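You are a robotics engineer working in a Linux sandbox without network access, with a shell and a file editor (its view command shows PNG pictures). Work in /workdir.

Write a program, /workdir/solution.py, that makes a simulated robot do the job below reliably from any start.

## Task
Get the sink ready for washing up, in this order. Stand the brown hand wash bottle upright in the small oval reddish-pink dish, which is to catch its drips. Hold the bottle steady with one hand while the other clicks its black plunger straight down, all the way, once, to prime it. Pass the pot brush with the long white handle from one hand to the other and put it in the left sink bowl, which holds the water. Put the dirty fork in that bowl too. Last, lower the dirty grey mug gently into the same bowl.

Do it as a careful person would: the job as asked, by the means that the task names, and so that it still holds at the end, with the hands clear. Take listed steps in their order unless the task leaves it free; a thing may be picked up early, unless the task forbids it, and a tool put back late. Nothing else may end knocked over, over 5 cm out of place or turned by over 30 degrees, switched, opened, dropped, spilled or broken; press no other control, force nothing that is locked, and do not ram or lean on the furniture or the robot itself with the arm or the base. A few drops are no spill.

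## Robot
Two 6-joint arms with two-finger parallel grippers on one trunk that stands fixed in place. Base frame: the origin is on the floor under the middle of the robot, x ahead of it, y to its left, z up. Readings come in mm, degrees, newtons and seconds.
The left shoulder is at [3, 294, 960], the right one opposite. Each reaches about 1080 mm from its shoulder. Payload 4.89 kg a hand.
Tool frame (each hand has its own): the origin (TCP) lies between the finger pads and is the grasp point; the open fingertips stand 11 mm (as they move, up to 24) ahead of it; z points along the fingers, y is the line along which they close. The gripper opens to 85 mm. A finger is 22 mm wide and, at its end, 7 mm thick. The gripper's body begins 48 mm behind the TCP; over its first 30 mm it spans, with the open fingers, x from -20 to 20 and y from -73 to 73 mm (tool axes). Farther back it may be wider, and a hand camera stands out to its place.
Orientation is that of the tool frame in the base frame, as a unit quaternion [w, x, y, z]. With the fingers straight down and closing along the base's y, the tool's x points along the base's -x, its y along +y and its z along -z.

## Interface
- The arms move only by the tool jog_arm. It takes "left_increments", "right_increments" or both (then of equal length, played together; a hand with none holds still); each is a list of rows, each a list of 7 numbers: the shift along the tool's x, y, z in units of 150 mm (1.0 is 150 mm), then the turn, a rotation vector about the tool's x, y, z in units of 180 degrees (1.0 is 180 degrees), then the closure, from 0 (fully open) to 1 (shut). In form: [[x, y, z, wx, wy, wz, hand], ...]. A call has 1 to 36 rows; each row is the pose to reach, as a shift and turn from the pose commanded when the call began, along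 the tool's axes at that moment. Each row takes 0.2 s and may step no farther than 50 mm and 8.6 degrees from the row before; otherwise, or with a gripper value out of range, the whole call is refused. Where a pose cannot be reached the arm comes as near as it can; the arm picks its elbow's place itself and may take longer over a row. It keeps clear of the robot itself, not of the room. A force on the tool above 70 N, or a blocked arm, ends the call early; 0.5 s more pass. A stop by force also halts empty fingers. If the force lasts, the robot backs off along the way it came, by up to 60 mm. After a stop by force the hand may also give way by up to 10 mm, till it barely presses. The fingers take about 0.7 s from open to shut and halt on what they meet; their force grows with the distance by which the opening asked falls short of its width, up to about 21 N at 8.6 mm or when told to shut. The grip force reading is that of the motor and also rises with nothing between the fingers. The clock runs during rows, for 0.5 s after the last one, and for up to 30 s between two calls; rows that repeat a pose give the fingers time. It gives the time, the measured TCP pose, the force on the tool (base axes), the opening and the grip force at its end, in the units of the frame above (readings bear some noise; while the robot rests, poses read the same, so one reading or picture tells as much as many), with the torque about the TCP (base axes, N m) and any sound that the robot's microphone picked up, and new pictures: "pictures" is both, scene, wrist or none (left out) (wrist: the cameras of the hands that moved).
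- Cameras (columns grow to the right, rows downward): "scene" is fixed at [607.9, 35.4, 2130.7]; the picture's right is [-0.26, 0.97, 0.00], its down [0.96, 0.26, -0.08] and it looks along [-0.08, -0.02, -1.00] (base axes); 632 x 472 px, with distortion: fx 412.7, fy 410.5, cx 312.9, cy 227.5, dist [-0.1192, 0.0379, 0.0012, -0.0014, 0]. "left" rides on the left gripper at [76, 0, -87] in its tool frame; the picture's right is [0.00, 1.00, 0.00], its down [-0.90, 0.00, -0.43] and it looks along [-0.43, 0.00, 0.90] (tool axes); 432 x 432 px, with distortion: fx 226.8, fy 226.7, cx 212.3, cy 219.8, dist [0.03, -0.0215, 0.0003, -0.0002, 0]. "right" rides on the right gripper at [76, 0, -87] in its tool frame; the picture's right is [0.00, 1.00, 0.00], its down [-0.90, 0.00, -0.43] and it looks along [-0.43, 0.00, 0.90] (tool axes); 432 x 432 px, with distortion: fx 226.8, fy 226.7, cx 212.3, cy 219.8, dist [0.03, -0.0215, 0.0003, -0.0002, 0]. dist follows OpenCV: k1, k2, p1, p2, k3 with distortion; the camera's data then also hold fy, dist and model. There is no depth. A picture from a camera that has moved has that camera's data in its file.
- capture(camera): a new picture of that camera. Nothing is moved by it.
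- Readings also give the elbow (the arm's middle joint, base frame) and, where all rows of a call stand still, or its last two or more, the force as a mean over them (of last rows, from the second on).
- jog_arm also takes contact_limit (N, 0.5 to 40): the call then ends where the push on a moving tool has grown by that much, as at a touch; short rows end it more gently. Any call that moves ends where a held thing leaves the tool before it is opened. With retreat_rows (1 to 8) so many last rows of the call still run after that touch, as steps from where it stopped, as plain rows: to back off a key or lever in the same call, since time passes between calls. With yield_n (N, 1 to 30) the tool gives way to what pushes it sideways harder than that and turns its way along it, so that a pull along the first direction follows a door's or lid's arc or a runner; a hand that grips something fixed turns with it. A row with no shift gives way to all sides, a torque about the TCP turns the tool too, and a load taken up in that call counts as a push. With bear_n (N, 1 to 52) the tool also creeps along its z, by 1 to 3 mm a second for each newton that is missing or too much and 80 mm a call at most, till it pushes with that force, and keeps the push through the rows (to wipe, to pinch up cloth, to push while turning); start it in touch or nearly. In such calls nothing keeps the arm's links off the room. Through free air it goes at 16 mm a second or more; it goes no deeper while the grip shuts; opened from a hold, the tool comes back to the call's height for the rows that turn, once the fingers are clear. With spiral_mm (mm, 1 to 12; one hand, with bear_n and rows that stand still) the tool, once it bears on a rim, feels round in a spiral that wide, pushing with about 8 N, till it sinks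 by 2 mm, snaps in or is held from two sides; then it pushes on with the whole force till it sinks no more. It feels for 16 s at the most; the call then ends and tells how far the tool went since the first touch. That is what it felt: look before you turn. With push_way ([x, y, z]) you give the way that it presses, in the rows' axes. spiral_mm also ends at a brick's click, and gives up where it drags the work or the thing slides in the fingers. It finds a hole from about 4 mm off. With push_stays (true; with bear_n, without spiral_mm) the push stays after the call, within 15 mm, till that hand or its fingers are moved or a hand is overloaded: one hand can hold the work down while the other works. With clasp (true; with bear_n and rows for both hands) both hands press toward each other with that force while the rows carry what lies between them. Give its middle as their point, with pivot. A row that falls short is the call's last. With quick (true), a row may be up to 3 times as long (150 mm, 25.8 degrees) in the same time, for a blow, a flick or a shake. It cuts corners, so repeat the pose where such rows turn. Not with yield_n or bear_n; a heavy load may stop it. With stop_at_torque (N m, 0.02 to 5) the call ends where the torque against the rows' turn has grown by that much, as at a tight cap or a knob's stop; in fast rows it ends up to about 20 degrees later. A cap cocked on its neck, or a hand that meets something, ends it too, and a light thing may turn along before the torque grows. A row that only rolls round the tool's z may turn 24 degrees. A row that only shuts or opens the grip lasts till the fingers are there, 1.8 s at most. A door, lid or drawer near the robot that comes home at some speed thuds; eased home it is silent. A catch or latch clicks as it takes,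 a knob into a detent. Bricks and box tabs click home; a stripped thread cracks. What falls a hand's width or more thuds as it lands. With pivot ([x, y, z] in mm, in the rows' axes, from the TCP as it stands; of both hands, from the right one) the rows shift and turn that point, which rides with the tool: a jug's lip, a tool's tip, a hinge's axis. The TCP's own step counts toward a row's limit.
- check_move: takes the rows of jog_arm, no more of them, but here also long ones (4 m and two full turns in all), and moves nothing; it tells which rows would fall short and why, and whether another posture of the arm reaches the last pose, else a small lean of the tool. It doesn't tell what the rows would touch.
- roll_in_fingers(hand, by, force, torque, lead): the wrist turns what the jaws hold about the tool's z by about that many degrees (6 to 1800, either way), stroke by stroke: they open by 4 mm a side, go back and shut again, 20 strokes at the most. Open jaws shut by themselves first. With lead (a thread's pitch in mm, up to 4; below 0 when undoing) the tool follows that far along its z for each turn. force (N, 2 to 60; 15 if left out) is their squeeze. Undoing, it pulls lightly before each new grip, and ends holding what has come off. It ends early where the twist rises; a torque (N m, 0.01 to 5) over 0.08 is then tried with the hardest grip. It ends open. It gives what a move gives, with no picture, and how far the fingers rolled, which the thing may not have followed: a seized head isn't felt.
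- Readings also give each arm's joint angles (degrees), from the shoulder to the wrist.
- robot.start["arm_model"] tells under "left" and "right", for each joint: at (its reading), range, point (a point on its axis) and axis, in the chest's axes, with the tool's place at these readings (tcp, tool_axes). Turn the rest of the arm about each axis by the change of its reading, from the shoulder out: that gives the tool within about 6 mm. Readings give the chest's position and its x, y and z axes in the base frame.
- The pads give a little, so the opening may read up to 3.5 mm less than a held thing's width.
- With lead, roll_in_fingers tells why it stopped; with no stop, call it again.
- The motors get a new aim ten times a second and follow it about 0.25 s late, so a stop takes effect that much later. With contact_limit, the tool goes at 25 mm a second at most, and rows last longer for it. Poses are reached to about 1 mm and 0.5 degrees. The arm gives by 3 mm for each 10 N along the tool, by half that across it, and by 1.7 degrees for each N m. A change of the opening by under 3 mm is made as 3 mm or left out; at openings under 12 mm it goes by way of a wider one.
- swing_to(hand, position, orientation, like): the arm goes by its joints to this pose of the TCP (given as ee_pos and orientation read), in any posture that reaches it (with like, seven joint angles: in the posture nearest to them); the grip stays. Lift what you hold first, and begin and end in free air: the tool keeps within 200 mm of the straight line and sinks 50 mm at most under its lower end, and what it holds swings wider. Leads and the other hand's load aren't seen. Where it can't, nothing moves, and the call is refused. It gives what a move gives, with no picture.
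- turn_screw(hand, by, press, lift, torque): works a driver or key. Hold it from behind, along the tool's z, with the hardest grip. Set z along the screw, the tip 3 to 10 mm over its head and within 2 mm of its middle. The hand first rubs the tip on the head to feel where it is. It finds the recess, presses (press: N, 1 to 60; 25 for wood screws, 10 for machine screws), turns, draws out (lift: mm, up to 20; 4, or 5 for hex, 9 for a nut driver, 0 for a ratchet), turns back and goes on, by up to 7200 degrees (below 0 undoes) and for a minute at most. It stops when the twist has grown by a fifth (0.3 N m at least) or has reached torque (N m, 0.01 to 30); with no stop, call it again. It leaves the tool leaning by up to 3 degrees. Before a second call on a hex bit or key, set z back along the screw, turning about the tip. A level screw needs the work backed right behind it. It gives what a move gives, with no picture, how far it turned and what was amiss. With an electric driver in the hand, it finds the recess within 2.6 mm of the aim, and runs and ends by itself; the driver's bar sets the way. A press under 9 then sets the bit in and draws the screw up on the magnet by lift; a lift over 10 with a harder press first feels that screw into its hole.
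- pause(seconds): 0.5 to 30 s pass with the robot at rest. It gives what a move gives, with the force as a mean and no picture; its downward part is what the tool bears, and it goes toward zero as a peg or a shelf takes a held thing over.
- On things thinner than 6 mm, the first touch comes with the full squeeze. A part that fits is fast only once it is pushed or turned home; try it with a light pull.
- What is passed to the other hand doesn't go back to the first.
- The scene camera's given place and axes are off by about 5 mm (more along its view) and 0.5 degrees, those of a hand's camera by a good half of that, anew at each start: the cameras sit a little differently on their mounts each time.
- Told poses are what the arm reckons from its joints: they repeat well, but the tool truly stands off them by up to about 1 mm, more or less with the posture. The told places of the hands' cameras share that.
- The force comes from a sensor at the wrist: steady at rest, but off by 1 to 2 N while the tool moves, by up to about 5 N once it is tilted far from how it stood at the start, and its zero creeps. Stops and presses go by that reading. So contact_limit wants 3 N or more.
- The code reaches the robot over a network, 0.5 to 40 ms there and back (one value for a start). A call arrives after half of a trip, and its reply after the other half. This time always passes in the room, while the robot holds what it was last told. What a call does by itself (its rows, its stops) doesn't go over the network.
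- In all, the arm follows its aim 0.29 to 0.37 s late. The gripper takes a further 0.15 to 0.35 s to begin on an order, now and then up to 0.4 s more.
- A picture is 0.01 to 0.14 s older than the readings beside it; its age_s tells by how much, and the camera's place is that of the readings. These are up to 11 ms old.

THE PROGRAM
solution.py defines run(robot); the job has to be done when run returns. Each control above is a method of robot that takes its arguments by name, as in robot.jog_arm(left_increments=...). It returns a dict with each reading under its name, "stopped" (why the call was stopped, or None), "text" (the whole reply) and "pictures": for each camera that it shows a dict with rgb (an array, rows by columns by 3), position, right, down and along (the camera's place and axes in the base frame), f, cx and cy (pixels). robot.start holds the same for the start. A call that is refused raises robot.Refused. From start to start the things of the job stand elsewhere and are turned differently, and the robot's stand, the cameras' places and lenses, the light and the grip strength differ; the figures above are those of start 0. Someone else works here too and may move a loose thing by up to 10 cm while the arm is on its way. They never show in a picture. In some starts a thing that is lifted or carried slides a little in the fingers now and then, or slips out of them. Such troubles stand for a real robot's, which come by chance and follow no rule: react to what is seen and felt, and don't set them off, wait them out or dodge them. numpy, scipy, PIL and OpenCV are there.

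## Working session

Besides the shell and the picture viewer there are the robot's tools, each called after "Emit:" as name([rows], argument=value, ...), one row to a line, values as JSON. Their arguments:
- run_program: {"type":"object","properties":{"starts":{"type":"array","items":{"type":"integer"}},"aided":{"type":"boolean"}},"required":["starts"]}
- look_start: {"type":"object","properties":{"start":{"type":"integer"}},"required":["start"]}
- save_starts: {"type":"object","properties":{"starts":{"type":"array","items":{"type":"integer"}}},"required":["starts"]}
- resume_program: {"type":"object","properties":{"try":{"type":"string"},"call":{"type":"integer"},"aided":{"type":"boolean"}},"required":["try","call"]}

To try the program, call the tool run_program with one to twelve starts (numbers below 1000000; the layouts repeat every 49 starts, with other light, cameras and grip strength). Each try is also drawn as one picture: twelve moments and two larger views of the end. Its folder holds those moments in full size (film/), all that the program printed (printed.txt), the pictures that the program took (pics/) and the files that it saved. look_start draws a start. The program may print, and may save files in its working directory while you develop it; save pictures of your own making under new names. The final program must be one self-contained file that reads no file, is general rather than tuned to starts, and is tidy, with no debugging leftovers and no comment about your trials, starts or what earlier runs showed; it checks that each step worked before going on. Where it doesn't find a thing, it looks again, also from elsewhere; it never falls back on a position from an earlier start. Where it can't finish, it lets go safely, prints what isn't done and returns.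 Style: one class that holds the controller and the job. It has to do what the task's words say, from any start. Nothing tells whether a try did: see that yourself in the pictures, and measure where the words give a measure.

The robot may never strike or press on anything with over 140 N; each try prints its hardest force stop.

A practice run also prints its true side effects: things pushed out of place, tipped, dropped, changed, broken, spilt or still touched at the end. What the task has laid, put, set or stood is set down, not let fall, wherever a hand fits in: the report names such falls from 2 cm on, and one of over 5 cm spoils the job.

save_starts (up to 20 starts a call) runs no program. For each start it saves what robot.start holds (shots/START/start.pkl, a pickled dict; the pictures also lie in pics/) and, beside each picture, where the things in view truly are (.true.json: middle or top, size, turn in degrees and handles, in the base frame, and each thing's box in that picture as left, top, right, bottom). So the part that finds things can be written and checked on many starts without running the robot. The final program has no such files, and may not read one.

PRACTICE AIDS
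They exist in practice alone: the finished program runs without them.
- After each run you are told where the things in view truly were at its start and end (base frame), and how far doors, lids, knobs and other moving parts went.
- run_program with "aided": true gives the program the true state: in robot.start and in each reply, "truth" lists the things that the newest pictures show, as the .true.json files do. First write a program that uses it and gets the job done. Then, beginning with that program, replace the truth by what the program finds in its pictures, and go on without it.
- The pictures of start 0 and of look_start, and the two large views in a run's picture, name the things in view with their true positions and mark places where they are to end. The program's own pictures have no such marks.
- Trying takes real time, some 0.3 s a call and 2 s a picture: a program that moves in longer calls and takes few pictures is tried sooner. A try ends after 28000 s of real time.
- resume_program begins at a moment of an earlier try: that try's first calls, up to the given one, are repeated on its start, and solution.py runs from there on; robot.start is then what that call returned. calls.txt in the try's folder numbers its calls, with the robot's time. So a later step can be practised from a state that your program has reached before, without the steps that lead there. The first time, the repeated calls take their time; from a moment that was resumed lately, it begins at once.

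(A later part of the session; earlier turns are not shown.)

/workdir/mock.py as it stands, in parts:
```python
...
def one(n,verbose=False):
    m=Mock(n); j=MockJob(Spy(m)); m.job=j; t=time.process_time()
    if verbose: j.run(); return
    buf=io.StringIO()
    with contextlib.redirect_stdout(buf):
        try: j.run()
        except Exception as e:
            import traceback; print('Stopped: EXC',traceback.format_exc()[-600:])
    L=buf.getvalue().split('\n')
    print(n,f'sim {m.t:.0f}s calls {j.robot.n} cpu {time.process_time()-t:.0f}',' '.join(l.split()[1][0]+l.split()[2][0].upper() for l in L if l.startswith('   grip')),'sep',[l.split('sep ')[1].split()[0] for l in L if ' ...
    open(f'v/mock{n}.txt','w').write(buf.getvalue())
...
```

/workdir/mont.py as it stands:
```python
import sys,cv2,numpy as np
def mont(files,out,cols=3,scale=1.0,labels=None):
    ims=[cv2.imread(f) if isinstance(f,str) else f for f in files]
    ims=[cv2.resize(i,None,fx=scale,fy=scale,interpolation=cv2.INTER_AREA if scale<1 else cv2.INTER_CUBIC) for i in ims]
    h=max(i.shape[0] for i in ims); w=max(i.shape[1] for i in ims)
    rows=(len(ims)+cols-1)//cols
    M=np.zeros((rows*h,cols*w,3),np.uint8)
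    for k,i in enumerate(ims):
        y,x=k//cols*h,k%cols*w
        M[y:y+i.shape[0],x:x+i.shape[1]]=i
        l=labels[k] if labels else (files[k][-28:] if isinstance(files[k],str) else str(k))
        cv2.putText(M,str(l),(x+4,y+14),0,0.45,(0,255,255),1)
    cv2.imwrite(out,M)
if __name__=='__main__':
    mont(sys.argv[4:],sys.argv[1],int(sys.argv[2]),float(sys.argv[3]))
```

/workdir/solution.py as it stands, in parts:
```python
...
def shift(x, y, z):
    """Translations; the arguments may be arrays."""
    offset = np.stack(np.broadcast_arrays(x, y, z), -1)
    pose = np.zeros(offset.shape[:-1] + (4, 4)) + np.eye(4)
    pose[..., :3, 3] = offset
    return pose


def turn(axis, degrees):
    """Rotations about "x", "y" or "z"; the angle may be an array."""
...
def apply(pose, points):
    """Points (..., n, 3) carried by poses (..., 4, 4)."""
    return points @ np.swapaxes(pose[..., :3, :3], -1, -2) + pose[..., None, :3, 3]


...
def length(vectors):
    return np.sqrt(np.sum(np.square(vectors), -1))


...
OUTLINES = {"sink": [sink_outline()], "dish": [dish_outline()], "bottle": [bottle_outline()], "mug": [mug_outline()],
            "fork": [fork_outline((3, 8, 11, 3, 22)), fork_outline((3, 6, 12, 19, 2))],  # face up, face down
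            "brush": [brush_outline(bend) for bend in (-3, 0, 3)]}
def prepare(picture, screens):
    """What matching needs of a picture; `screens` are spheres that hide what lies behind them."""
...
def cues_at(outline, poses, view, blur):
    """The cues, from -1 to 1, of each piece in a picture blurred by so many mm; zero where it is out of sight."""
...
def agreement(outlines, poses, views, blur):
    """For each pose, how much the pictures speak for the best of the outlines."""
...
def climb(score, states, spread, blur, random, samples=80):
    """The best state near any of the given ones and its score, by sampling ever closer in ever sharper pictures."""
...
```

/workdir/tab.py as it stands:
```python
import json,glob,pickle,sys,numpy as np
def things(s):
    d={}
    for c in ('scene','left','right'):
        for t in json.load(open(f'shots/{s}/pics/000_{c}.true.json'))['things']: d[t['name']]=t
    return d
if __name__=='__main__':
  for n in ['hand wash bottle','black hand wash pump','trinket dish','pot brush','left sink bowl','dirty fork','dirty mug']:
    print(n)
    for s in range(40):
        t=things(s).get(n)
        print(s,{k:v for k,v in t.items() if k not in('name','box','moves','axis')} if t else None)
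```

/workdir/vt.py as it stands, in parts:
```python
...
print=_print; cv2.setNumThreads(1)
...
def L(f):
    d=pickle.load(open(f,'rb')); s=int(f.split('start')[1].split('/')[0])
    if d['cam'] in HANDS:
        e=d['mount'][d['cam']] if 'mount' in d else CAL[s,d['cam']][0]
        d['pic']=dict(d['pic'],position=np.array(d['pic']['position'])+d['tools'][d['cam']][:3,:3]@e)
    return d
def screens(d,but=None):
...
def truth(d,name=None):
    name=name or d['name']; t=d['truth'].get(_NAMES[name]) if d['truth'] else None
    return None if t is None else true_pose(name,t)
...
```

```bash
cd /workdir && sed -i "s/    print(n,f'sim/    _print(n,f'sim/" mock.py; for n in 10 15 46 3 5 6 9 13; do echo $n $(grep -c "^Done" v/mock$n.txt) $(grep -h "Stopped\|SUM\|FAILED" v/mock$n.txt | cut -c1-150); done; ls -la v/mock10.txt; grep -v "^#" v/mock10.txt | cut -c1-170
```

```text
10 6 route right margin 30 FAILED 2.0s route right margin 30 FAILED 3.1s
15 6
46 6
3 6
5 6
6 6
9 6
13 6 route right margin 30 FAILED 1.8s
-rw-r--r-- 1 agent agent 14934 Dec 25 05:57 v/mock10.txt
   grip bottle right gaps 53 5 11 z[ 70.9  61.6 -34.2] x[25.8 22.4 94. ] q[-19.3  54.7  52.6 161.   35.2 149. ] 0.1s
   berth bottle right K[-219.  400.  914.] yaw 0 tilt 0 cost 2.1 sep -43 armgap 53 q[-11.  20.  85.  43.  46.  20.]
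   route right margin 30 FAILED 2.0s
   lowered True [-0. -0. -0.]
Done: stand the bottle in the dish
   grip bottle left gaps 38 56 74 z[ 97.2 -22.4  -7. ] x[ -6.8   1.6 -99.8] q[ 55.9  42.9  90.4 217.8 132.8   3.7] 0.4s
   off by 17.0 mm 0.0 deg q [10.9  0.2 89.9 90.1 90.  -4.1] want [10.9  0.2 87.4 87.6 90.  -4.1]
Done: prime the pump
   book mug right gaps 56 68 88 z[  -0.    0. -100.] x[ 24.2 -97.   -0. ] q[ 38.2  14.9  94.  108.9  90.  -65.8] 2.3s
   grip brush right gaps 22 -1 18 z[ 16.5 -10.6 -98.1] x[96.5 22.5 13.8] q[-53.5  72.7  30.8 114.1  86.  114.3] 0.1s
   berth brush right K[-110.  720.  924.] yaw -30 tilt 0 cost 9.7 sep 60 armgap 75 q[  38.   48.   52.   95.  100. -112.]
   route right margin 30 FAILED 3.1s
   lowered True [-0.  0.  0.]
   book mug right gaps 47 68 88 z[   0.    0. -100.] x[-71.9 -69.5  -0. ] q[ 40.2  19.4  88.  107.4  90.   -3.8] 2.7s
   grip brush left gaps 82 -2 17 z[-30.6   2.2 -95.2] x[ 81.3 -51.4 -27.3] q[ 14.   32.4  75.8  90.7  87.  162.4] 1.4s
   berth brush right K[ -0.  44. 796.] yaw 30 tilt 0 cost 2.5 sep 180 armgap 65 q[-34.  35.  96. 122.  74. -64.]
   lowered True [ 0. -0.  0.]
Done: pass the brush into the left bowl
   grip fork right gaps 83 -1 19 z[  -0.   -0. -100.] x[  1.7 100.   -0. ] q[-54.1  12.2 108.1 120.3  90.   36.9] 0.3s
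   berth fork right K[ 66. -44. 750.] yaw -120 tilt 0 cost 9.6 sep 22 armgap 61 q[-25.  52.  69. 121.  90.  95.]
   lowered True [0. 0. 0.]
Done: put the fork into the left bowl
   grip mug right gaps 56 68 88 z[  -0.    0. -100.] x[ 24.2 -97.   -0. ] q[ 38.2  14.9  94.  108.9  90.  -65.8] 1.0s
   berth mug right K[-66. -88. 750.] yaw 15 tilt 0 cost 4.8 sep 25 armgap 82 q[-35.  30.  99. 129.  90. -95.]
   lowered True [0. 0. 0.]
Done: lower the mug into the left bowl
Done: see that the bottle still stands in the dish
```

Emit:
run_program(starts=[10,11,15,19,20,21], aided=true)

```text
start 10: the program ran to its end; ended at 603 s after 225 calls; force stops 0; side effects: none; picture: runs/012_start10/film.png
truly, at the start (base frame, mm): hand wash bottle middle [1018.0, -398.0, 1007.0], turned 11.0 degrees; trinket dish middle [519.0, -195.0, 919.0], turned -88.0 degrees; black hand wash pump middle [1018.0, -401.0, 1122.0], slid to -0.0 (shut 0.0, open 12.0); pot brush middle [739.0, -1072.0, 770.0], turned 12.0 degrees; left sink bowl top [738.0, -595.0, 751.0], turned -90.0 degrees; dirty fork middle [478.0, -791.0, 921.0], turned -91.0 degrees; dirty mug middle [479.0, 69.0, 957.0], turned 59.0 degrees
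truly, at the end (base frame, mm): hand wash bottle middle [518.0, -191.0, 1007.0], turned -51.0 degrees; trinket dish middle [519.0, -195.0, 919.0], turned -88.0 degrees; black hand wash pump middle [516.0, -192.0, 1122.0], slid to -0.0 (shut 0.0, open 12.0); pot brush middle [731.0, -573.0, 804.0], turned 47.0 degrees; left sink bowl top [738.0, -595.0, 751.0], turned -90.0 degrees; dirty mug middle [813.0, -669.0, 798.0], turned 61.0 degrees
truly, parts that move: black hand wash pump slides from 0 (shut) to 12 (open) mm: -0 at the start, -0 to 12 on the way, -0 at the end; utensil drawer slides from 0 (shut) to 400 (open) mm: 0 at the start, 0 to 0 on the way, 0 at the end; grey hand soap pump slides from 0 (shut) to 12 (open) mm: -0 at the start, -0 to -0 on the way, -0 at the end; tap spout turns from 0 (shut) to -75 (open) degrees: 0 at the start, 0 to 0 on the way, 0 at the end; pull-down spray head slides from 0 (shut) to 60 (open) mm: -0 at the start, -0 to -0 on the way, -0 at the end; soap dispenser pump slides from 0 (shut) to 14 (open) mm: -0 at the start, -0 to -0 on the way, -0 at the end; tap lever turns from 0 (shut) to 40 (open) degrees: 0 at the start, 0 to 0 on the way, 0 at the end; tap heat collar turns from 0 (shut) to 60 (open) degrees: 0 at the start, 0 to 0 on the way, 0 at the end
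SUM #26 spot bottle right NO match 1.6 0.3s K[276.4 198.5   0.6] err [-0.4  0.2  0. ] -11 tilt 0
SUM #37 spot bottle right NO match 1.9 0.3s K[276.4 198.5   1.3] err [-0.5  0.2  0. ] -10 tilt 0
SUM #48 spot bottle right NO match 1.5 0.3s K[276.7 199.6  13. ] err [0.1 1.3 0. ] 2 tilt 0
SUM #60 spot bottle right NO match 2.3 0.3s K[277.6 200.    6.2] err [1.  1.5 0. ] -5 tilt 0
SUM #71 spot bottle right NO match 2.1 0.3s K[276.6 199.3   8. ] err [-0.1  1.   0. ] -3 tilt 0
SUM !!! NOT OK 87 244.72475734517946 11.138455536460837 t: 221.1 | left_ee_pos: [331.2, 560.1, 1380.5] | left_orientation: [0.001, 0.003, 1.0, 0.003] | left_contact_force: [-0.3, 0.1, 0.6] | left_moment: [-0.02, -0.04, -0.01] | left_width: 85.3 | left_grip_for
SUM again   berth bottle right K[-222.  401.  914.] yaw 30 tilt 0 cost 8.7 sep -43 armgap 78 q[ 31.   7. 132. 201. 136.  22.]
SUM #177 spot fork right ok match 12.6 1.2s K[-303.5 -148.7  -94.1] moved 62.0 3 err [-0.2 -0.2  0. ] -0 tilt 0
calls 225 t 602.5 real 1408 cpu 79

start 11: the program ran to its end; ended at 376 s after 150 calls; force stops 0; side effects: none; picture: runs/012_start11/film.png
truly, at the start (base frame, mm): hand wash bottle middle [856.0, 150.0, 1007.0], turned -102.0 degrees; trinket dish middle [303.0, 324.0, 919.0], turned -94.0 degrees; black hand wash pump middle [854.0, 150.0, 1122.0], slid to -0.0 (shut 0.0, open 12.0); pot brush middle [589.0, -522.0, 770.0], turned 12.0 degrees; left sink bowl top [588.0, -45.0, 751.0], turned -90.0 degrees; dirty fork middle [277.0, -429.0, 921.0], turned 98.0 degrees; dirty mug middle [466.0, 662.0, 957.0], turned 60.0 degrees; tap spout middle [746.0, -298.0, 1314.0], turned to 0.0 degrees (shut 0.0, open -75.0)
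truly, at the end (base frame, mm): hand wash bottle middle [307.0, 323.0, 1007.0], turned -41.0 degrees; trinket dish middle [303.0, 324.0, 919.0], turned -94.0 degrees; black hand wash pump middle [305.0, 321.0, 1122.0], slid to -0.0 (shut 0.0, open 12.0); pot brush middle [605.0, 30.0, 804.0], turned 34.0 degrees; left sink bowl top [588.0, -45.0, 751.0], turned -90.0 degrees; dirty mug middle [517.0, -116.0, 798.0], turned 122.0 degrees; pull-down spray head middle [630.0, -403.0, 1108.0], slid to -0.0 (shut 0.0, open 60.0); vinegar jug cap middle [476.0, -869.0, 1219.0], turned -89.0 degrees
truly, parts that move: black hand wash pump slides from 0 (shut) to 12 (open) mm: -0 at the start, -0 to 12 on the way, -0 at the end; tap spout turns from 0 (shut) to -75 (open) degrees: 0 at the start, 0 to 0 on the way, 0 at the end; pull-down spray head slides from 0 (shut) to 60 (open) mm: -0 at the start, -0 to -0 on the way, -0 at the end; utensil drawer slides from 0 (shut) to 400 (open) mm: 0 at the start, 0 to 0 on the way, 0 at the end; grey hand soap pump slides from 0 (shut) to 12 (open) mm: -0 at the start, -0 to -0 on the way, -0 at the end; soap dispenser pump slides from 0 (shut) to 14 (open) mm: -0 at the start, -0 to -0 on the way, -0 at the end; tap lever turns from 0 (shut) to 40 (open) degrees: 0 at the start, 0 to 0 on the way, 0 at the end; tap heat collar turns from 0 (shut) to 60 (open) degrees: 0 at the start, 0 to 0 on the way, 0 at the end
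SUM #15 spot brush right NO match 1.9 1.6s K[   7.7 -480.8   11.9] err [8.4 1.  0. ] 0 tilt 11
SUM #124 spot mug left ok match 12.2 0.4s K[-74.8 679.3  59. ] moved 55.6 1 err [-0.  -1.5  0. ] -1 tilt 0
calls 150 t 375.5 real 1019 cpu 59

start 15: the program ran to its end; ended at 364 s after 143 calls; force stops 0; side effects: none; picture: runs/012_start15/film.png
truly, at the start (base frame, mm): hand wash bottle middle [845.0, 91.0, 1007.0], turned -92.0 degrees; trinket dish middle [332.0, 310.0, 919.0], turned -98.0 degrees; black hand wash pump middle [842.0, 91.0, 1122.0], slid to -0.0 (shut 0.0, open 12.0); pot brush middle [589.0, -572.0, 770.0], turned 12.0 degrees; left sink bowl top [588.0, -95.0, 751.0], turned -90.0 degrees; dirty fork middle [328.0, -383.0, 921.0], turned 91.0 degrees; dirty mug middle [452.0, 629.0, 957.0], turned -64.0 degrees; baking pan middle [772.0, 295.0, 1120.0], turned -90.0 degrees; cutlery holder middle [664.0, 205.0, 995.0], turned -90.0 degrees
truly, at the end (base frame, mm): hand wash bottle middle [332.0, 305.0, 1007.0], turned -31.0 degrees; trinket dish middle [332.0, 310.0, 919.0], turned -98.0 degrees; black hand wash pump middle [330.0, 303.0, 1122.0], slid to -0.0 (shut 0.0, open 12.0); pot brush middle [602.0, -49.0, 804.0], turned 48.0 degrees; left sink bowl top [588.0, -95.0, 751.0], turned -90.0 degrees; dirty mug middle [500.0, -21.0, 798.0], turned -87.0 degrees; pull-down spray head middle [630.0, -453.0, 1108.0], slid to -0.0 (shut 0.0, open 60.0); tap spout middle [746.0, -348.0, 1314.0], turned to 0.0 degrees (shut 0.0, open -75.0)
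truly, parts that move: black hand wash pump slides from 0 (shut) to 12 (open) mm: -0 at the start, -0 to 12 on the way, -0 at the end; pull-down spray head slides from 0 (shut) to 60 (open) mm: -0 at the start, -0 to -0 on the way, -0 at the end; tap spout turns from 0 (shut) to -75 (open) degrees: 0 at the start, 0 to 0 on the way, 0 at the end; utensil drawer slides from 0 (shut) to 400 (open) mm: 0 at the start, 0 to 0 on the way, 0 at the end; grey hand soap pump slides from 0 (shut) to 12 (open) mm: -0 at the start, -0 to -0 on the way, -0 at the end; soap dispenser pump slides from 0 (shut) to 14 (open) mm: -0 at the start, -0 to -0 on the way, -0 at the end; tap heat collar turns from 0 (shut) to 60 (open) degrees: 0 at the start, 0 to 0 on the way, 0 at the end
SUM #15 spot brush right NO match 4.5 1.7s K[   7.6 -478.1   12.8] err [4.  1.9 0. ] 1 tilt 11
calls 143 t 364.5 real 1066 cpu 54

start 19: the program ran to its end; ended at 359 s after 142 calls; force stops 0; side effects: none; picture: runs/012_start19/film.png
truly, at the start (base frame, mm): hand wash bottle middle [905.0, 134.0, 1007.0], turned 110.0 degrees; trinket dish middle [389.0, 411.0, 919.0], turned -47.0 degrees; black hand wash pump middle [907.0, 135.0, 1122.0], slid to -0.0 (shut 0.0, open 12.0); pot brush middle [639.0, -522.0, 770.0], turned 12.0 degrees; left sink bowl top [638.0, -45.0, 751.0], turned -90.0 degrees; dirty fork middle [338.0, -124.0, 921.0], turned -84.0 degrees; dirty mug middle [532.0, 611.0, 957.0], turned -2.0 degrees; cutlery holder middle [714.0, 255.0, 995.0], turned -90.0 degrees
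truly, at the end (base frame, mm): hand wash bottle middle [388.0, 415.0, 1007.0], turned 178.0 degrees; trinket dish middle [389.0, 411.0, 919.0], turned -47.0 degrees; black hand wash pump middle [388.0, 417.0, 1122.0], slid to -0.0 (shut 0.0, open 12.0); pot brush middle [655.0, 30.0, 804.0], turned 33.0 degrees; left sink bowl top [638.0, -45.0, 751.0], turned -90.0 degrees; dirty mug middle [585.0, -137.0, 798.0], turned -30.0 degrees; vinegar jug cap middle [526.0, -869.0, 1219.0], turned -89.0 degrees; big plastic cup middle [376.0, -878.0, 1052.0], turned -45.0 degrees; big plastic cup middle [376.0, -878.0, 1032.0], turned -113.0 degrees; big plastic cup middle [376.0, -878.0, 1012.0], turned -90.0 degrees; cleaning vinegar jug middle [522.0, -891.0, 1067.0], turned -89.0 degrees
truly, parts that move: black hand wash pump slides from 0 (shut) to 12 (open) mm: -0 at the start, -0 to 12 on the way, -0 at the end; utensil drawer slides from 0 (shut) to 400 (open) mm: 0 at the start, 0 to 0 on the way, 0 at the end; grey hand soap pump slides from 0 (shut) to 12 (open) mm: -0 at the start, -0 to -0 on the way, -0 at the end; pull-down spray head slides from 0 (shut) to 60 (open) mm: -0 at the start, -0 to -0 on the way, -0 at the end; tap spout turns from 0 (shut) to -75 (open) degrees: 0 at the start, 0 to 0 on the way, 0 at the end; soap dispenser pump slides from 0 (shut) to 14 (open) mm: -0 at the start, -0 to -0 on the way, -0 at the end; tap heat collar turns from 0 (shut) to 60 (open) degrees: 0 at the start, 0 to 0 on the way, 0 at the end; tap lever turns from 0 (shut) to 40 (open) degrees: 0 at the start, 0 to 0 on the way, 0 at the end
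calls 142 t 359.5 real 959 cpu 52

start 20: the program ran to its end; ended at 350 s after 141 calls; force stops 0; side effects: none; picture: runs/012_start20/film.png
truly, at the start (base frame, mm): hand wash bottle middle [845.0, 99.0, 1007.0], turned -156.0 degrees; trinket dish middle [347.0, 310.0, 919.0], turned -55.0 degrees; black hand wash pump middle [844.0, 101.0, 1122.0], slid to -0.0 (shut 0.0, open 12.0); pot brush middle [589.0, -572.0, 770.0], turned 12.0 degrees; left sink bowl top [588.0, -95.0, 751.0], turned -90.0 degrees; dirty fork middle [307.0, -414.0, 921.0], turned -75.0 degrees; dirty mug middle [327.0, 493.0, 957.0], turned -150.0 degrees; cutlery holder middle [664.0, 205.0, 995.0], turned -90.0 degrees; tap spout middle [746.0, -348.0, 1314.0], turned to 0.0 degrees (shut 0.0, open -75.0)
truly, at the end (base frame, mm): hand wash bottle middle [349.0, 309.0, 1007.0], turned -98.0 degrees; trinket dish middle [347.0, 310.0, 919.0], turned -55.0 degrees; black hand wash pump middle [347.0, 309.0, 1122.0], slid to -0.0 (shut 0.0, open 12.0); pot brush middle [600.0, -48.0, 804.0], turned 47.0 degrees; left sink bowl top [588.0, -95.0, 751.0], turned -90.0 degrees; dirty mug middle [533.0, -169.0, 798.0], turned 47.0 degrees; pull-down spray head middle [630.0, -453.0, 1108.0], slid to -0.0 (shut 0.0, open 60.0); tap spout middle [746.0, -348.0, 1314.0], turned to 0.0 degrees (shut 0.0, open -75.0)
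truly, parts that move: black hand wash pump slides from 0 (shut) to 12 (open) mm: -0 at the start, -0 to 12 on the way, -0 at the end; tap spout turns from 0 (shut) to -75 (open) degrees: 0 at the start, 0 to 0 on the way, 0 at the end; pull-down spray head slides from 0 (shut) to 60 (open) mm: -0 at the start, -0 to -0 on the way, -0 at the end; utensil drawer slides from 0 (shut) to 400 (open) mm: 0 at the start, 0 to 0 on the way, 0 at the end; grey hand soap pump slides from 0 (shut) to 12 (open) mm: -0 at the start, -0 to -0 on the way, -0 at the end; soap dispenser pump slides from 0 (shut) to 14 (open) mm: -0 at the start, -0 to -0 on the way, -0 at the end; tap lever turns from 0 (shut) to 40 (open) degrees: 0 at the start, 0 to 0 on the way, 0 at the end; tap heat collar turns from 0 (shut) to 60 (open) degrees: 0 at the start, 0 to 0 on the way, 0 at the end
calls 141 t 349.9 real 886 cpu 51

start 21: the program ran to its end; ended at 380 s after 150 calls; force stops 0; side effects: none; picture: runs/012_start21/film.png
truly, at the start (base frame, mm): hand wash bottle middle [858.0, 133.0, 1007.0], turned 174.0 degrees; trinket dish middle [311.0, 365.0, 919.0], turned -176.0 degrees; black hand wash pump middle [858.0, 135.0, 1122.0], slid to -0.0 (shut 0.0, open 12.0); pot brush middle [589.0, -522.0, 770.0], turned 12.0 degrees; left sink bowl top [588.0, -45.0, 751.0], turned -90.0 degrees; dirty fork middle [284.0, -205.0, 921.0], turned -78.0 degrees; dirty mug middle [324.0, 640.0, 957.0], turned 146.0 degrees; cutlery holder middle [664.0, 255.0, 995.0], turned -90.0 degrees; baking pan middle [772.0, 345.0, 1120.0], turned -90.0 degrees; tap spout middle [746.0, -298.0, 1314.0], turned to 0.0 degrees (shut 0.0, open -75.0); dish rack middle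 [655.0, 376.0, 1012.0], turned -90.0 degrees
truly, at the end (base frame, mm): hand wash bottle middle [311.0, 367.0, 1007.0], turned -157.0 degrees; trinket dish middle [311.0, 365.0, 919.0], turned -176.0 degrees; black hand wash pump middle [310.0, 370.0, 1122.0], slid to -0.0 (shut 0.0, open 12.0); pot brush middle [603.0, 25.0, 804.0], turned 33.0 degrees; left sink bowl top [588.0, -45.0, 751.0], turned -90.0 degrees; dirty mug middle [539.0, -128.0, 798.0], turned 21.0 degrees; pull-down spray head middle [630.0, -403.0, 1108.0], slid to -0.0 (shut 0.0, open 60.0)
truly, parts that move: black hand wash pump slides from 0 (shut) to 12 (open) mm: -0 at the start, -0 to 12 on the way, -0 at the end; tap spout turns from 0 (shut) to -75 (open) degrees: 0 at the start, 0 to 0 on the way, 0 at the end; pull-down spray head slides from 0 (shut) to 60 (open) mm: -0 at the start, -0 to -0 on the way, -0 at the end; grey hand soap pump slides from 0 (shut) to 12 (open) mm: -0 at the start, -0 to -0 on the way, -0 at the end; soap dispenser pump slides from 0 (shut) to 14 (open) mm: -0 at the start, -0 to -0 on the way, -0 at the end; tap lever turns from 0 (shut) to 40 (open) degrees: 0 at the start, 0 to 0 on the way, 0 at the end; tap heat collar turns from 0 (shut) to 60 (open) degrees: 0 at the start, 0 to 0 on the way, 0 at the end
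SUM #15 spot brush right NO match 3.4 1.6s K[   2.4 -476.5   12.6] err [-0.9  2.6  0. ] 0 tilt 11
SUM #103 spot fork right ok match 10.8 0.9s K[-291.5  -65.1  -73. ] moved 95.1 5 err [ 1.3 -0.3  0. ] -0 tilt 0
calls 150 t 380.0 real 1037 cpu 59
```

View /workdir/runs/012_start20/film.png

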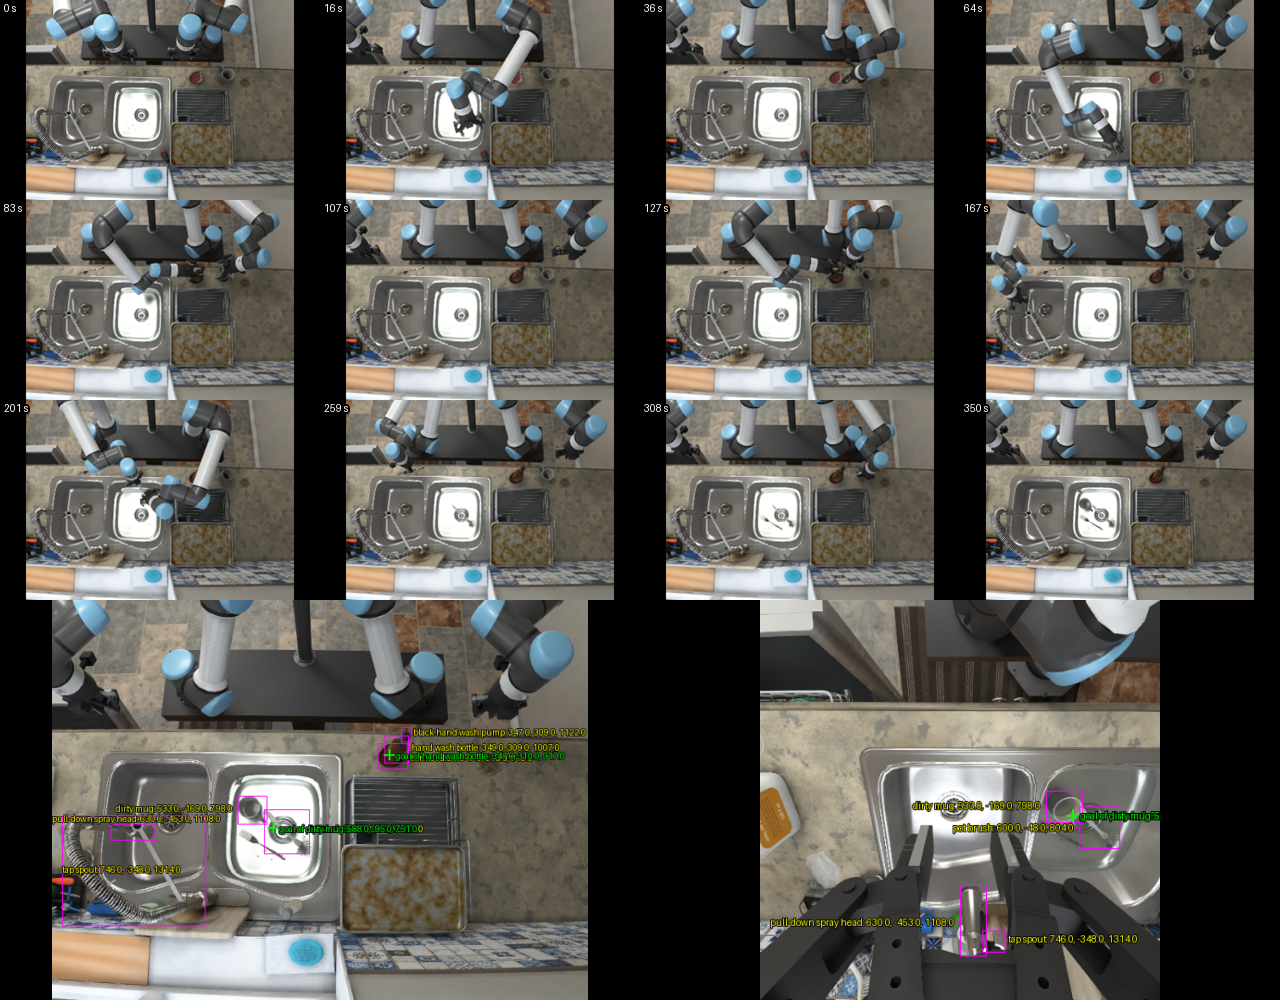

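```bash
cd /workdir; grep -h "spot\|sink\|lowered" runs/012_start20/log.txt | cut -c1-150; grep -B3 -A8 "NOT OK" runs/012_start10/log.txt | cut -c1-420
```

```text
   sink [587.4 -93.8  -0.1] [588.0, -95.0, 751.0] mount {'left': array([-4.7,  2.5,  6.6]), 'right': array([-0.8, -3.6,  0.3])}
#6 spot mug left ok match 20.4 0.5s K[-245.1  595.3 -150.7] err [0.9 0.3 0. ] -1 tilt 0
#8 spot dish left ok match 12.9 0.2s K[-241.4  405.3  120.3] err [-1.8  0.4  0. ] 175 tilt 0
#10 spot bottle left ok match 9.7 0.3s K[ 260.2  194.4 -151.2] err [-3.1 -0.1  0. ] 5 tilt 0
#13 spot fork right ok match 10.3 2.2s K[-281.  -318.6  -74.8] err [-2.  -0.4  0. ] 0 tilt 0
#15 spot brush right ok match 5.3 1.6s K[   0.9 -482.    12.3] err [-1.9  2.5  0. ] 0 tilt 11
#18 spot dish left ok match 16.2 0.2s K[-240.1  403.5  125.4] moved 2.2 5 err [0.4 0.4 0. ] -180 tilt 0
#20 spot bottle left ok match 13.1 0.3s K[ 257.2  193.1 -151.1] moved 3.3 0 err [ 0.2 -0.1  0. ] 5 tilt 0
#24 spot bottle right ok match 9.2 0.3s K[ 257.   193.  -151.1] moved 0.2 0 err [ 0.5 -0.2  0. ] 5 tilt 0
#26 spot bottle right ok match 10.2 0.3s K[ 259.4  194.4 -151.1] moved 2.8 0 err [-2.3 -0.4  0. ] 5 tilt 0
#28 spot bottle right ok match 8.1 0.3s K[ 259.8  193.6 -151.1] moved 0.8 0 err [-2.4  0.4  0. ] 5 tilt 0
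#34 spot dish left ok match 11.6 0.2s K[-238.9  406.6  124.6] moved 3.3 1 err [-1.4  3.2  0. ] 180 tilt 0
#36 spot dish left ok match 11.0 0.2s K[-239.1  406.3  122.9] moved 0.3 2 err [-1.3  2.9  0. ] 178 tilt 0
#39 spot dish left ok match 10.5 0.2s K[-239.3  401.4  119.9] moved 4.9 3 err [ 2.6 -0.1  0. ] 175 tilt 0
   lowered True [ 0.9  1.5 -0.3]
#45 spot bottle left ok match 14.7 0.3s K[-238.8  402.5  -92.9] moved 2.6 1 err [ 0.1 -0.   0. ] 4 tilt 0
#46 spot dish left ok match 12.8 0.2s K[-240.2  403.8  122.3] moved 2.6 2 err [0.2 0.6 0. ] 177 tilt 0
#47 spot bottle left ok match 14.5 0.3s K[-238.8  401.9  -96.3] moved 0.6 3 err [0.7 0.1 0. ] 1 tilt 0
#48 spot dish left ok match 12.8 0.2s K[-240.1  403.8  122.4] moved 0.1 0 err [0.2 0.7 0. ] 177 tilt 0
#51 spot bottle right ok match 16.1 0.2s K[-238.9  401.7  -96.3] moved 0.3 0 err [ 0.9 -0.1  0. ] 1 tilt 0
#53 spot bottle right ok match 13.6 0.3s K[-238.5  401.8  -96.3] moved 0.5 0 err [0.8 0.4 0. ] 1 tilt 0
#55 spot bottle right ok match 9.8 0.3s K[-238.5  401.3  -96.3] moved 0.5 0 err [1.3 0.5 0. ] 1 tilt 0
#67 spot brush right ok match 12.6 1.4s K[   5.7 -481.3   12.7] moved 4.8 0 err [2.9 2.2 0. ] 1 tilt 11
#70 spot brush right ok match 12.7 0.8s K[   6.  -481.5   12.4] moved 0.4 0 err [3.2 1.9 0. ] 0 tilt 11
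#72 spot brush right ok match 13.3 0.7s K[   5.9 -481.7   12.1] moved 0.2 0 err [3.  1.8 0. ] 0 tilt 11
#74 spot brush right ok match 12.9 0.7s K[   5.8 -481.6   12.1] moved 0.1 0 err [3.  1.8 0. ] 0 tilt 11
   lowered True [-0.2 -0.3  0.6]
#93 spot brush left ok match 5.9 0.7s K[17.3 40.5 46.7] moved 6.5 2 err [-0.7 -1.1  4. ] -0 tilt 10
#96 spot fork right ok match 15.1 2.2s K[-281.  -321.6  -74.7] moved 3.0 0 err [ 0.9 -1.2  0. ] 0 tilt 0
#99 spot fork right ok match 20.6 0.8s K[-280.3 -320.7  -74.9] moved 1.1 0 err [ 0.2 -0.3  0. ] 0 tilt 0
#101 spot fork right ok match 20.2 0.9s K[-280.1 -319.4  -75. ] moved 1.4 0 err [-1.   0.2  0. ] -0 tilt 0
#103 spot fork right ok match 19.1 0.9s K[-280.4 -319.   -75. ] moved 0.5 0 err [-1.5  0.1  0. ] -0 tilt 0
   lowered True [-0.3 -0.2  0.4]
#113 spot brush right ok match 4.4 0.8s K[13.3 39.4 46.4] moved 4.1 0 err [-4.3  1.1  4. ] -1 tilt 10
#114 spot fork right ok match 9.2 0.8s K[  67.   -43.5 -120.3] moved 1.3 1 err [-2.1  0.3  0. ] -0 tilt 1
#117 spot mug left ok match 22.0 0.7s K[-245.5  595.4 -151. ] moved 0.4 0 err [1.3 0.1 0. ] -1 tilt 0
#120 spot mug left ok match 18.5 0.4s K[-245.9  595.  -151. ] moved 0.5 0 err [1.8 0.2 0. ] -1 tilt 0
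#122 spot mug left ok match 14.0 0.4s K[-245.9  595.6 -151. ] moved 0.6 0 err [ 1.4 -0.3  0. ] -1 tilt 0
#124 spot mug left ok match 12.0 0.4s K[-245.9  595.2 -151. ] moved 0.4 0 err [1.7 0.  0. ] -1 tilt 0
   lowered True [ 0.7 -0.3  0.9]
#135 spot brush left ok match 5.4 0.8s K[17.5 41.3 47.3] moved 4.6 1 err [-0.  -0.7  2. ] 0 tilt 10
#136 spot fork left ok match 11.3 1.1s K[  70.2  -44.  -120.1] moved 3.2 0 err [-3.2  3.4  0. ] -0 tilt 1
#137 spot mug left ok match 7.7 0.3s K[-64.1 -87.5  45.1] moved 1.9 0 err [ 3.3 -1.2  2. ] -2 tilt 2
#139 spot bottle left ok match 14.2 0.4s K[-238.3  402.4 -102.1] moved 1.2 6 err [0.1 0.5 0. ] -4 tilt 0
#140 spot dish left ok match 12.5 0.2s K[-240.1  404.   122.7] moved 0.2 0 err [0.1 0.8 0. ] 178 tilt 0
   route right margin 30 FAILED 2.1s
   route right margin 20 FAILED 2.0s
#87 t221.1 R play<travel<put_down<move n32  p[ 562.8 -422.2 1180.1] F[-0.4  2.9 -4.6] M[-0.37, -0.08, -0.15] w26.4 g23.5  
SUM !!! NOT OK 87 244.72475734517946 11.138455536460837 t: 221.1 | left_ee_pos: [331.2, 560.1, 1380.5] | left_orientation: [0.001, 0.003, 1.0, 0.003] | left_contact_force: [-0.3, 0.1, 0.6] | left_moment: [-0.02, -0.04, -0.01] | left_width: 85.3 | left_grip_force: 0.1 | left_joint angles: [-53.3, -17.0, 0.0, 66.3, 49.6, 90.1, -53.6] | left_elbow: [-9.0, 316.1, 1365.9] | ri
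SUM again   berth bottle right K[-222.  401.  914.] yaw 30 tilt 0 cost 8.7 sep -43 armgap 78 q[ 31.   7. 132. 201. 136.  22.]
#88 t225.1 R play<travel<put_down<move n16  p[ 511.5 -191.4 1132.4] F[ 0.8  2.9 -3.2] M[-0.14, -0.01, -0.41] w26.4 g23.4  
#89 t230.2 L play<travel<<genexpr><look_at n22  p[ 543.5  -65.6 1119.9] F[-0.7 -2.4  0.3] M[0.26, -0.07, 0.04] w85.3 g0.0  
   off by 3.1 mm 0.5 deg q [ 19.8  14.9  87.8 111.8  49.  -76.5] want [ 19.9  15.   87.9 111.5  49.3 -76.9]
#90 spot dish left ok match 10.5 0.2s K[-222.3  403.4   91.8] moved 2.5 2 err [-3.1  0.4  0. ] 180 tilt 0
#91 t232.0 R play<line<lower<lower n4  p[ 512.4 -188.7 1122.7] F[ 0.7  3.2 -3.1] M[-0.15, 0.0, -0.45] w26.4 g23.9  
#92 spot dish left ok match 10.5 0.2s K[-221.5  403.2   90.8] moved 0.8 1 err [-2.9  1.2  0. ] 179 tilt 0
#93 t233.9 R play<line<lower<lower n5  p[ 511.8 -188.6 1107.8] F[ 1.1  3.2 -2.9] M[-0.14, 0.06, -0.46] w26.4 g23.9  
```

```bash
cd /workdir && ls runs/012_start10 | grep -v lab_; grep -n "^87\b\|^86\b\|^88\b" runs/012_start10/calls.txt | cut -c1-700; sed -n 85,89p runs/012_start10/calls.txt | cut -c1-300; grep -B12 "NOT OK" runs/012_start10/log.txt | cut -c1-200; python3 vt.py 5 300 'runs/012_start10/lab_02[246]_spot_bottle*' 'runs/012_start10/lab_08[0-4]_spot_bottle*' 'runs/012_start*/lab_015_find_brush*'
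```

```text
calls.txt
film
film.png
log.txt
pics
printed.txt
solution.py
86:86 212.2 s jog_arm
87:87 221.1 s jog_arm
88:88 225.1 s jog_arm
85 210.3 s jog_arm
86 212.2 s jog_arm
87 221.1 s jog_arm
88 225.1 s jog_arm
89 230.2 s jog_arm
#79 spot bottle right ok match 11.6 0.3s K[280.  201.5   5.5] moved 0.9 0 err [3.6 2.5 0. ] -6 tilt 0
#80 t204.1 R play<line<feel<grasp n13 {'contact_limit': 6} p[ 989.6 -423.9 1099.8] F[ 1.1  3.  -0.2] M[-0.14, 0.03, -0.16] w44.1 g0.0  
#81 spot bottle right ok match 11.6 0.3s K[278.5 200.3   5.5] moved 1.9 0 err [1.9 1.6 0. ] -6 tilt 0
#82 t207.1 R play<line<feel<grasp n10 {'contact_limit': 6} p[1013.5 -401.6 1086.8] F[-0.3  3.2  0.1] M[-0.13, -0.02, -0.27] w44.1 g0.1  
#83 spot bottle right ok match 11.4 0.3s K[278.4 200.    5.5] moved 0.3 0 err [1.8 1.3 0. ] -6 tilt 0
#84 t208.8 R play<set_fingers<grasp<lift n2  p[1013.5 -401.7 1086.6] F[1.3 3.2 0.5] M[-0.12, -0.01, -0.23] w26.4 g23.6  
#85 t210.3 R play<line<lift<move n4  p[1014.1 -401.4 1100.6] F[ 0.9  3.9 -3.4] M[-0.13, -0.01, -0.27] w26.4 g23.4  
#86 t212.2 R play<line<back_off<lift n6  p[ 979.3 -433.6 1117.2] F[ 1.6  3.6 -3.3] M[-0.1, 0.03, -0.19] w26.4 g24.0  
   berth bottle right K[-222.  401.  914.] yaw -30 tilt 0 cost 4.4 sep -43 armgap 55 q[ 35.  22.  85.  58. 150. 143.]
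   route right margin 30 FAILED 2.1s
   route right margin 20 FAILED 2.0s
#87 t221.1 R play<travel<put_down<move n32  p[ 562.8 -422.2 1180.1] F[-0.4  2.9 -4.6] M[-0.37, -0.08, -0.15] w26.4 g23.5  
SUM !!! NOT OK 87 244.72475734517946 11.138455536460837 t: 221.1 | left_ee_pos: [331.2, 560.1, 1380.5] | left_orientation: [0.001, 0.003, 1.0, 0.003] | left_contact_force: [-0.3, 0.1, 0.6] | left_mome
```

View /workdir/v/a.png

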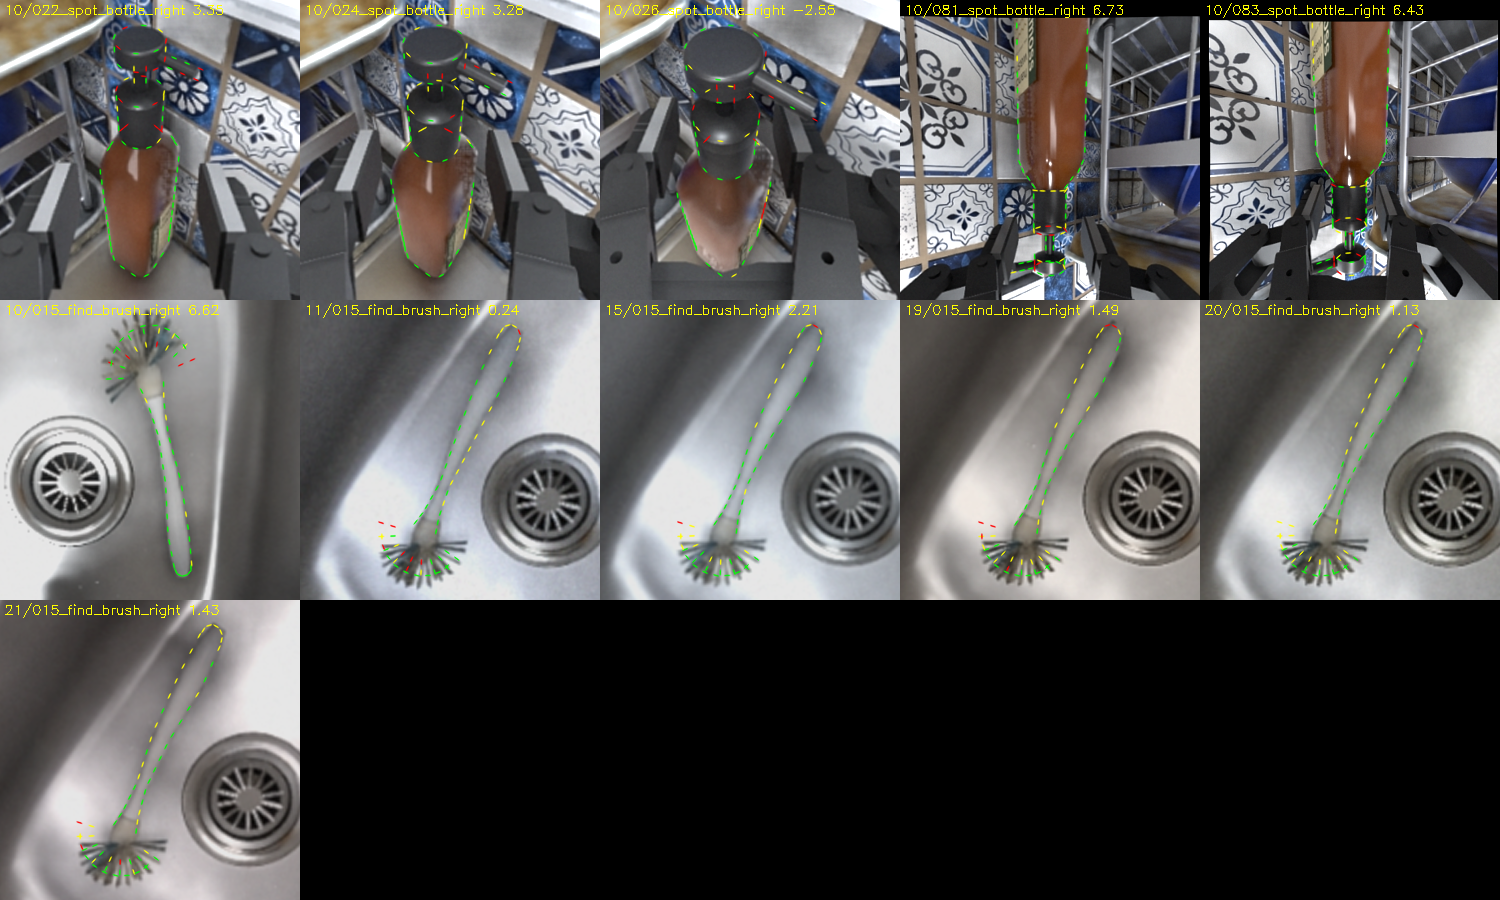

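```bash
cd /workdir && grep -l check_move *.py runs/*/solution.py | head; grep -h -i -m3 "fall short\|falls short\|would" runs/00[1-8]*/printed.txt | cut -c1-400 | head -8; python3 - <<'E'
exec(open('vt.py').read().split("if __name__")[0])
O=OUTLINES['bottle'][0]; rows=[]
for f in sorted(glob.glob('runs/0*/lab_*_spot_bottle_*')+glob.glob('runs/0*/lab_*_find_bottle_*'))[::2]:
    d=L(f); P=truth(d)
    if P is None or d['truth']['hand wash bottle']['tilt']>3: continue
    v=prepare(d['pic'],screens(d,'bottle'))
    def sc(s,b): return agreement([O],shift(*s[:,:3].T)@P@turn('z',s[:,3]),[v],b)-np.sum((s/[4,4,4,8])**2,1)
    s,_=climb(sc,np.zeros((3,4)),(2,2,2,4),2,np.random.default_rng(0)); Q=shift(*s[:3])@P@turn('z',s[3])
    c=cues_at(O,Q[None],v,0.8)[0]; u=np.array(d['pic']['position'])-apply(Q,O['centre'].astype(float)); el=np.degrees(np.arcsin(u[:,2]/length(u)))
    rows.append(((c*O['cues']).sum(1),-c[:,4]>0,el))
V,S,E=(np.array(x) for x in zip(*rows)); pickle.dump((V,S,E),open('v/bp.pkl','wb'))
groups={}
for i,p in enumerate(O): groups.setdefault((tuple(p['cues'].tolist()),round(float(p['centre'][2])/400*3) if p['cues'][0]==25 else 0),[]).append(i)
print(len(rows))
for k,I in groups.items():
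    out=[]
    for lo,hi in ((-90,-20),(-20,0),(0,20),(20,35),(35,50),(50,90)):
        m=S[:,I]&(E[:,I]>=lo)&(E[:,I]<hi); out.append(f"{V[:,I][m].mean():6.0f}({m.sum():4d})" if m.any() else '      (   0)')
    print(f"z{O['centre'][I,2].mean():4.0f} n{len(I):2d} ch{k[0][4]:3.0f}",*out)
E
```

```text
111
z   2 n13 ch 18       (   0)       (   0)       (   0)       (   0)      5(  46)      5( 218)
z  34 n10 ch 25       (   0)       (   0)     10(   2)     12( 267)      6( 377)      3( 145)
z  97 n12 ch 25       (   0)     16(  26)     18( 546)     16( 290)     17( 320)      8( 145)
z 143 n 8 ch 30     24(   2)     20( 332)     23( 202)     12( 238)     -7(  54)    -21(  40)
z 155 n10 ch 28     -1(  31)    -20( 226)     -8(  74)     -3( 140)     10(  34)     11(  25)
z 172 n 8 ch 25     51( 120)     45( 384)     41(  64)     40( 222)     32(  54)     35(  44)
z 187 n 8 ch 17     -7( 200)     -9( 328)      1(  40)     -8( 224)     -2(  59)     -2(  37)
z 198 n 4 ch 32     26( 114)     52( 150)     67(  22)     47( 110)    -19(  32)    -84(  16)
z 208 n 8 ch 10      9( 205)      2(  46)      4(  25)     -1( 101)     -1(  26)      6(  13)
z 213 n 2 ch 50     31( 108)      3(  24)     31(  50)     37(  28)     29(  12)       (   0)
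z 218 n 8 ch 12     -0( 431)     -2(  96)      6( 243)      9(  73)     11(  43)     29(   1)
z 211 n 6 ch 15     20( 248)     15( 114)      0( 114)      4( 100)      1(  34)     -3(  22)
```

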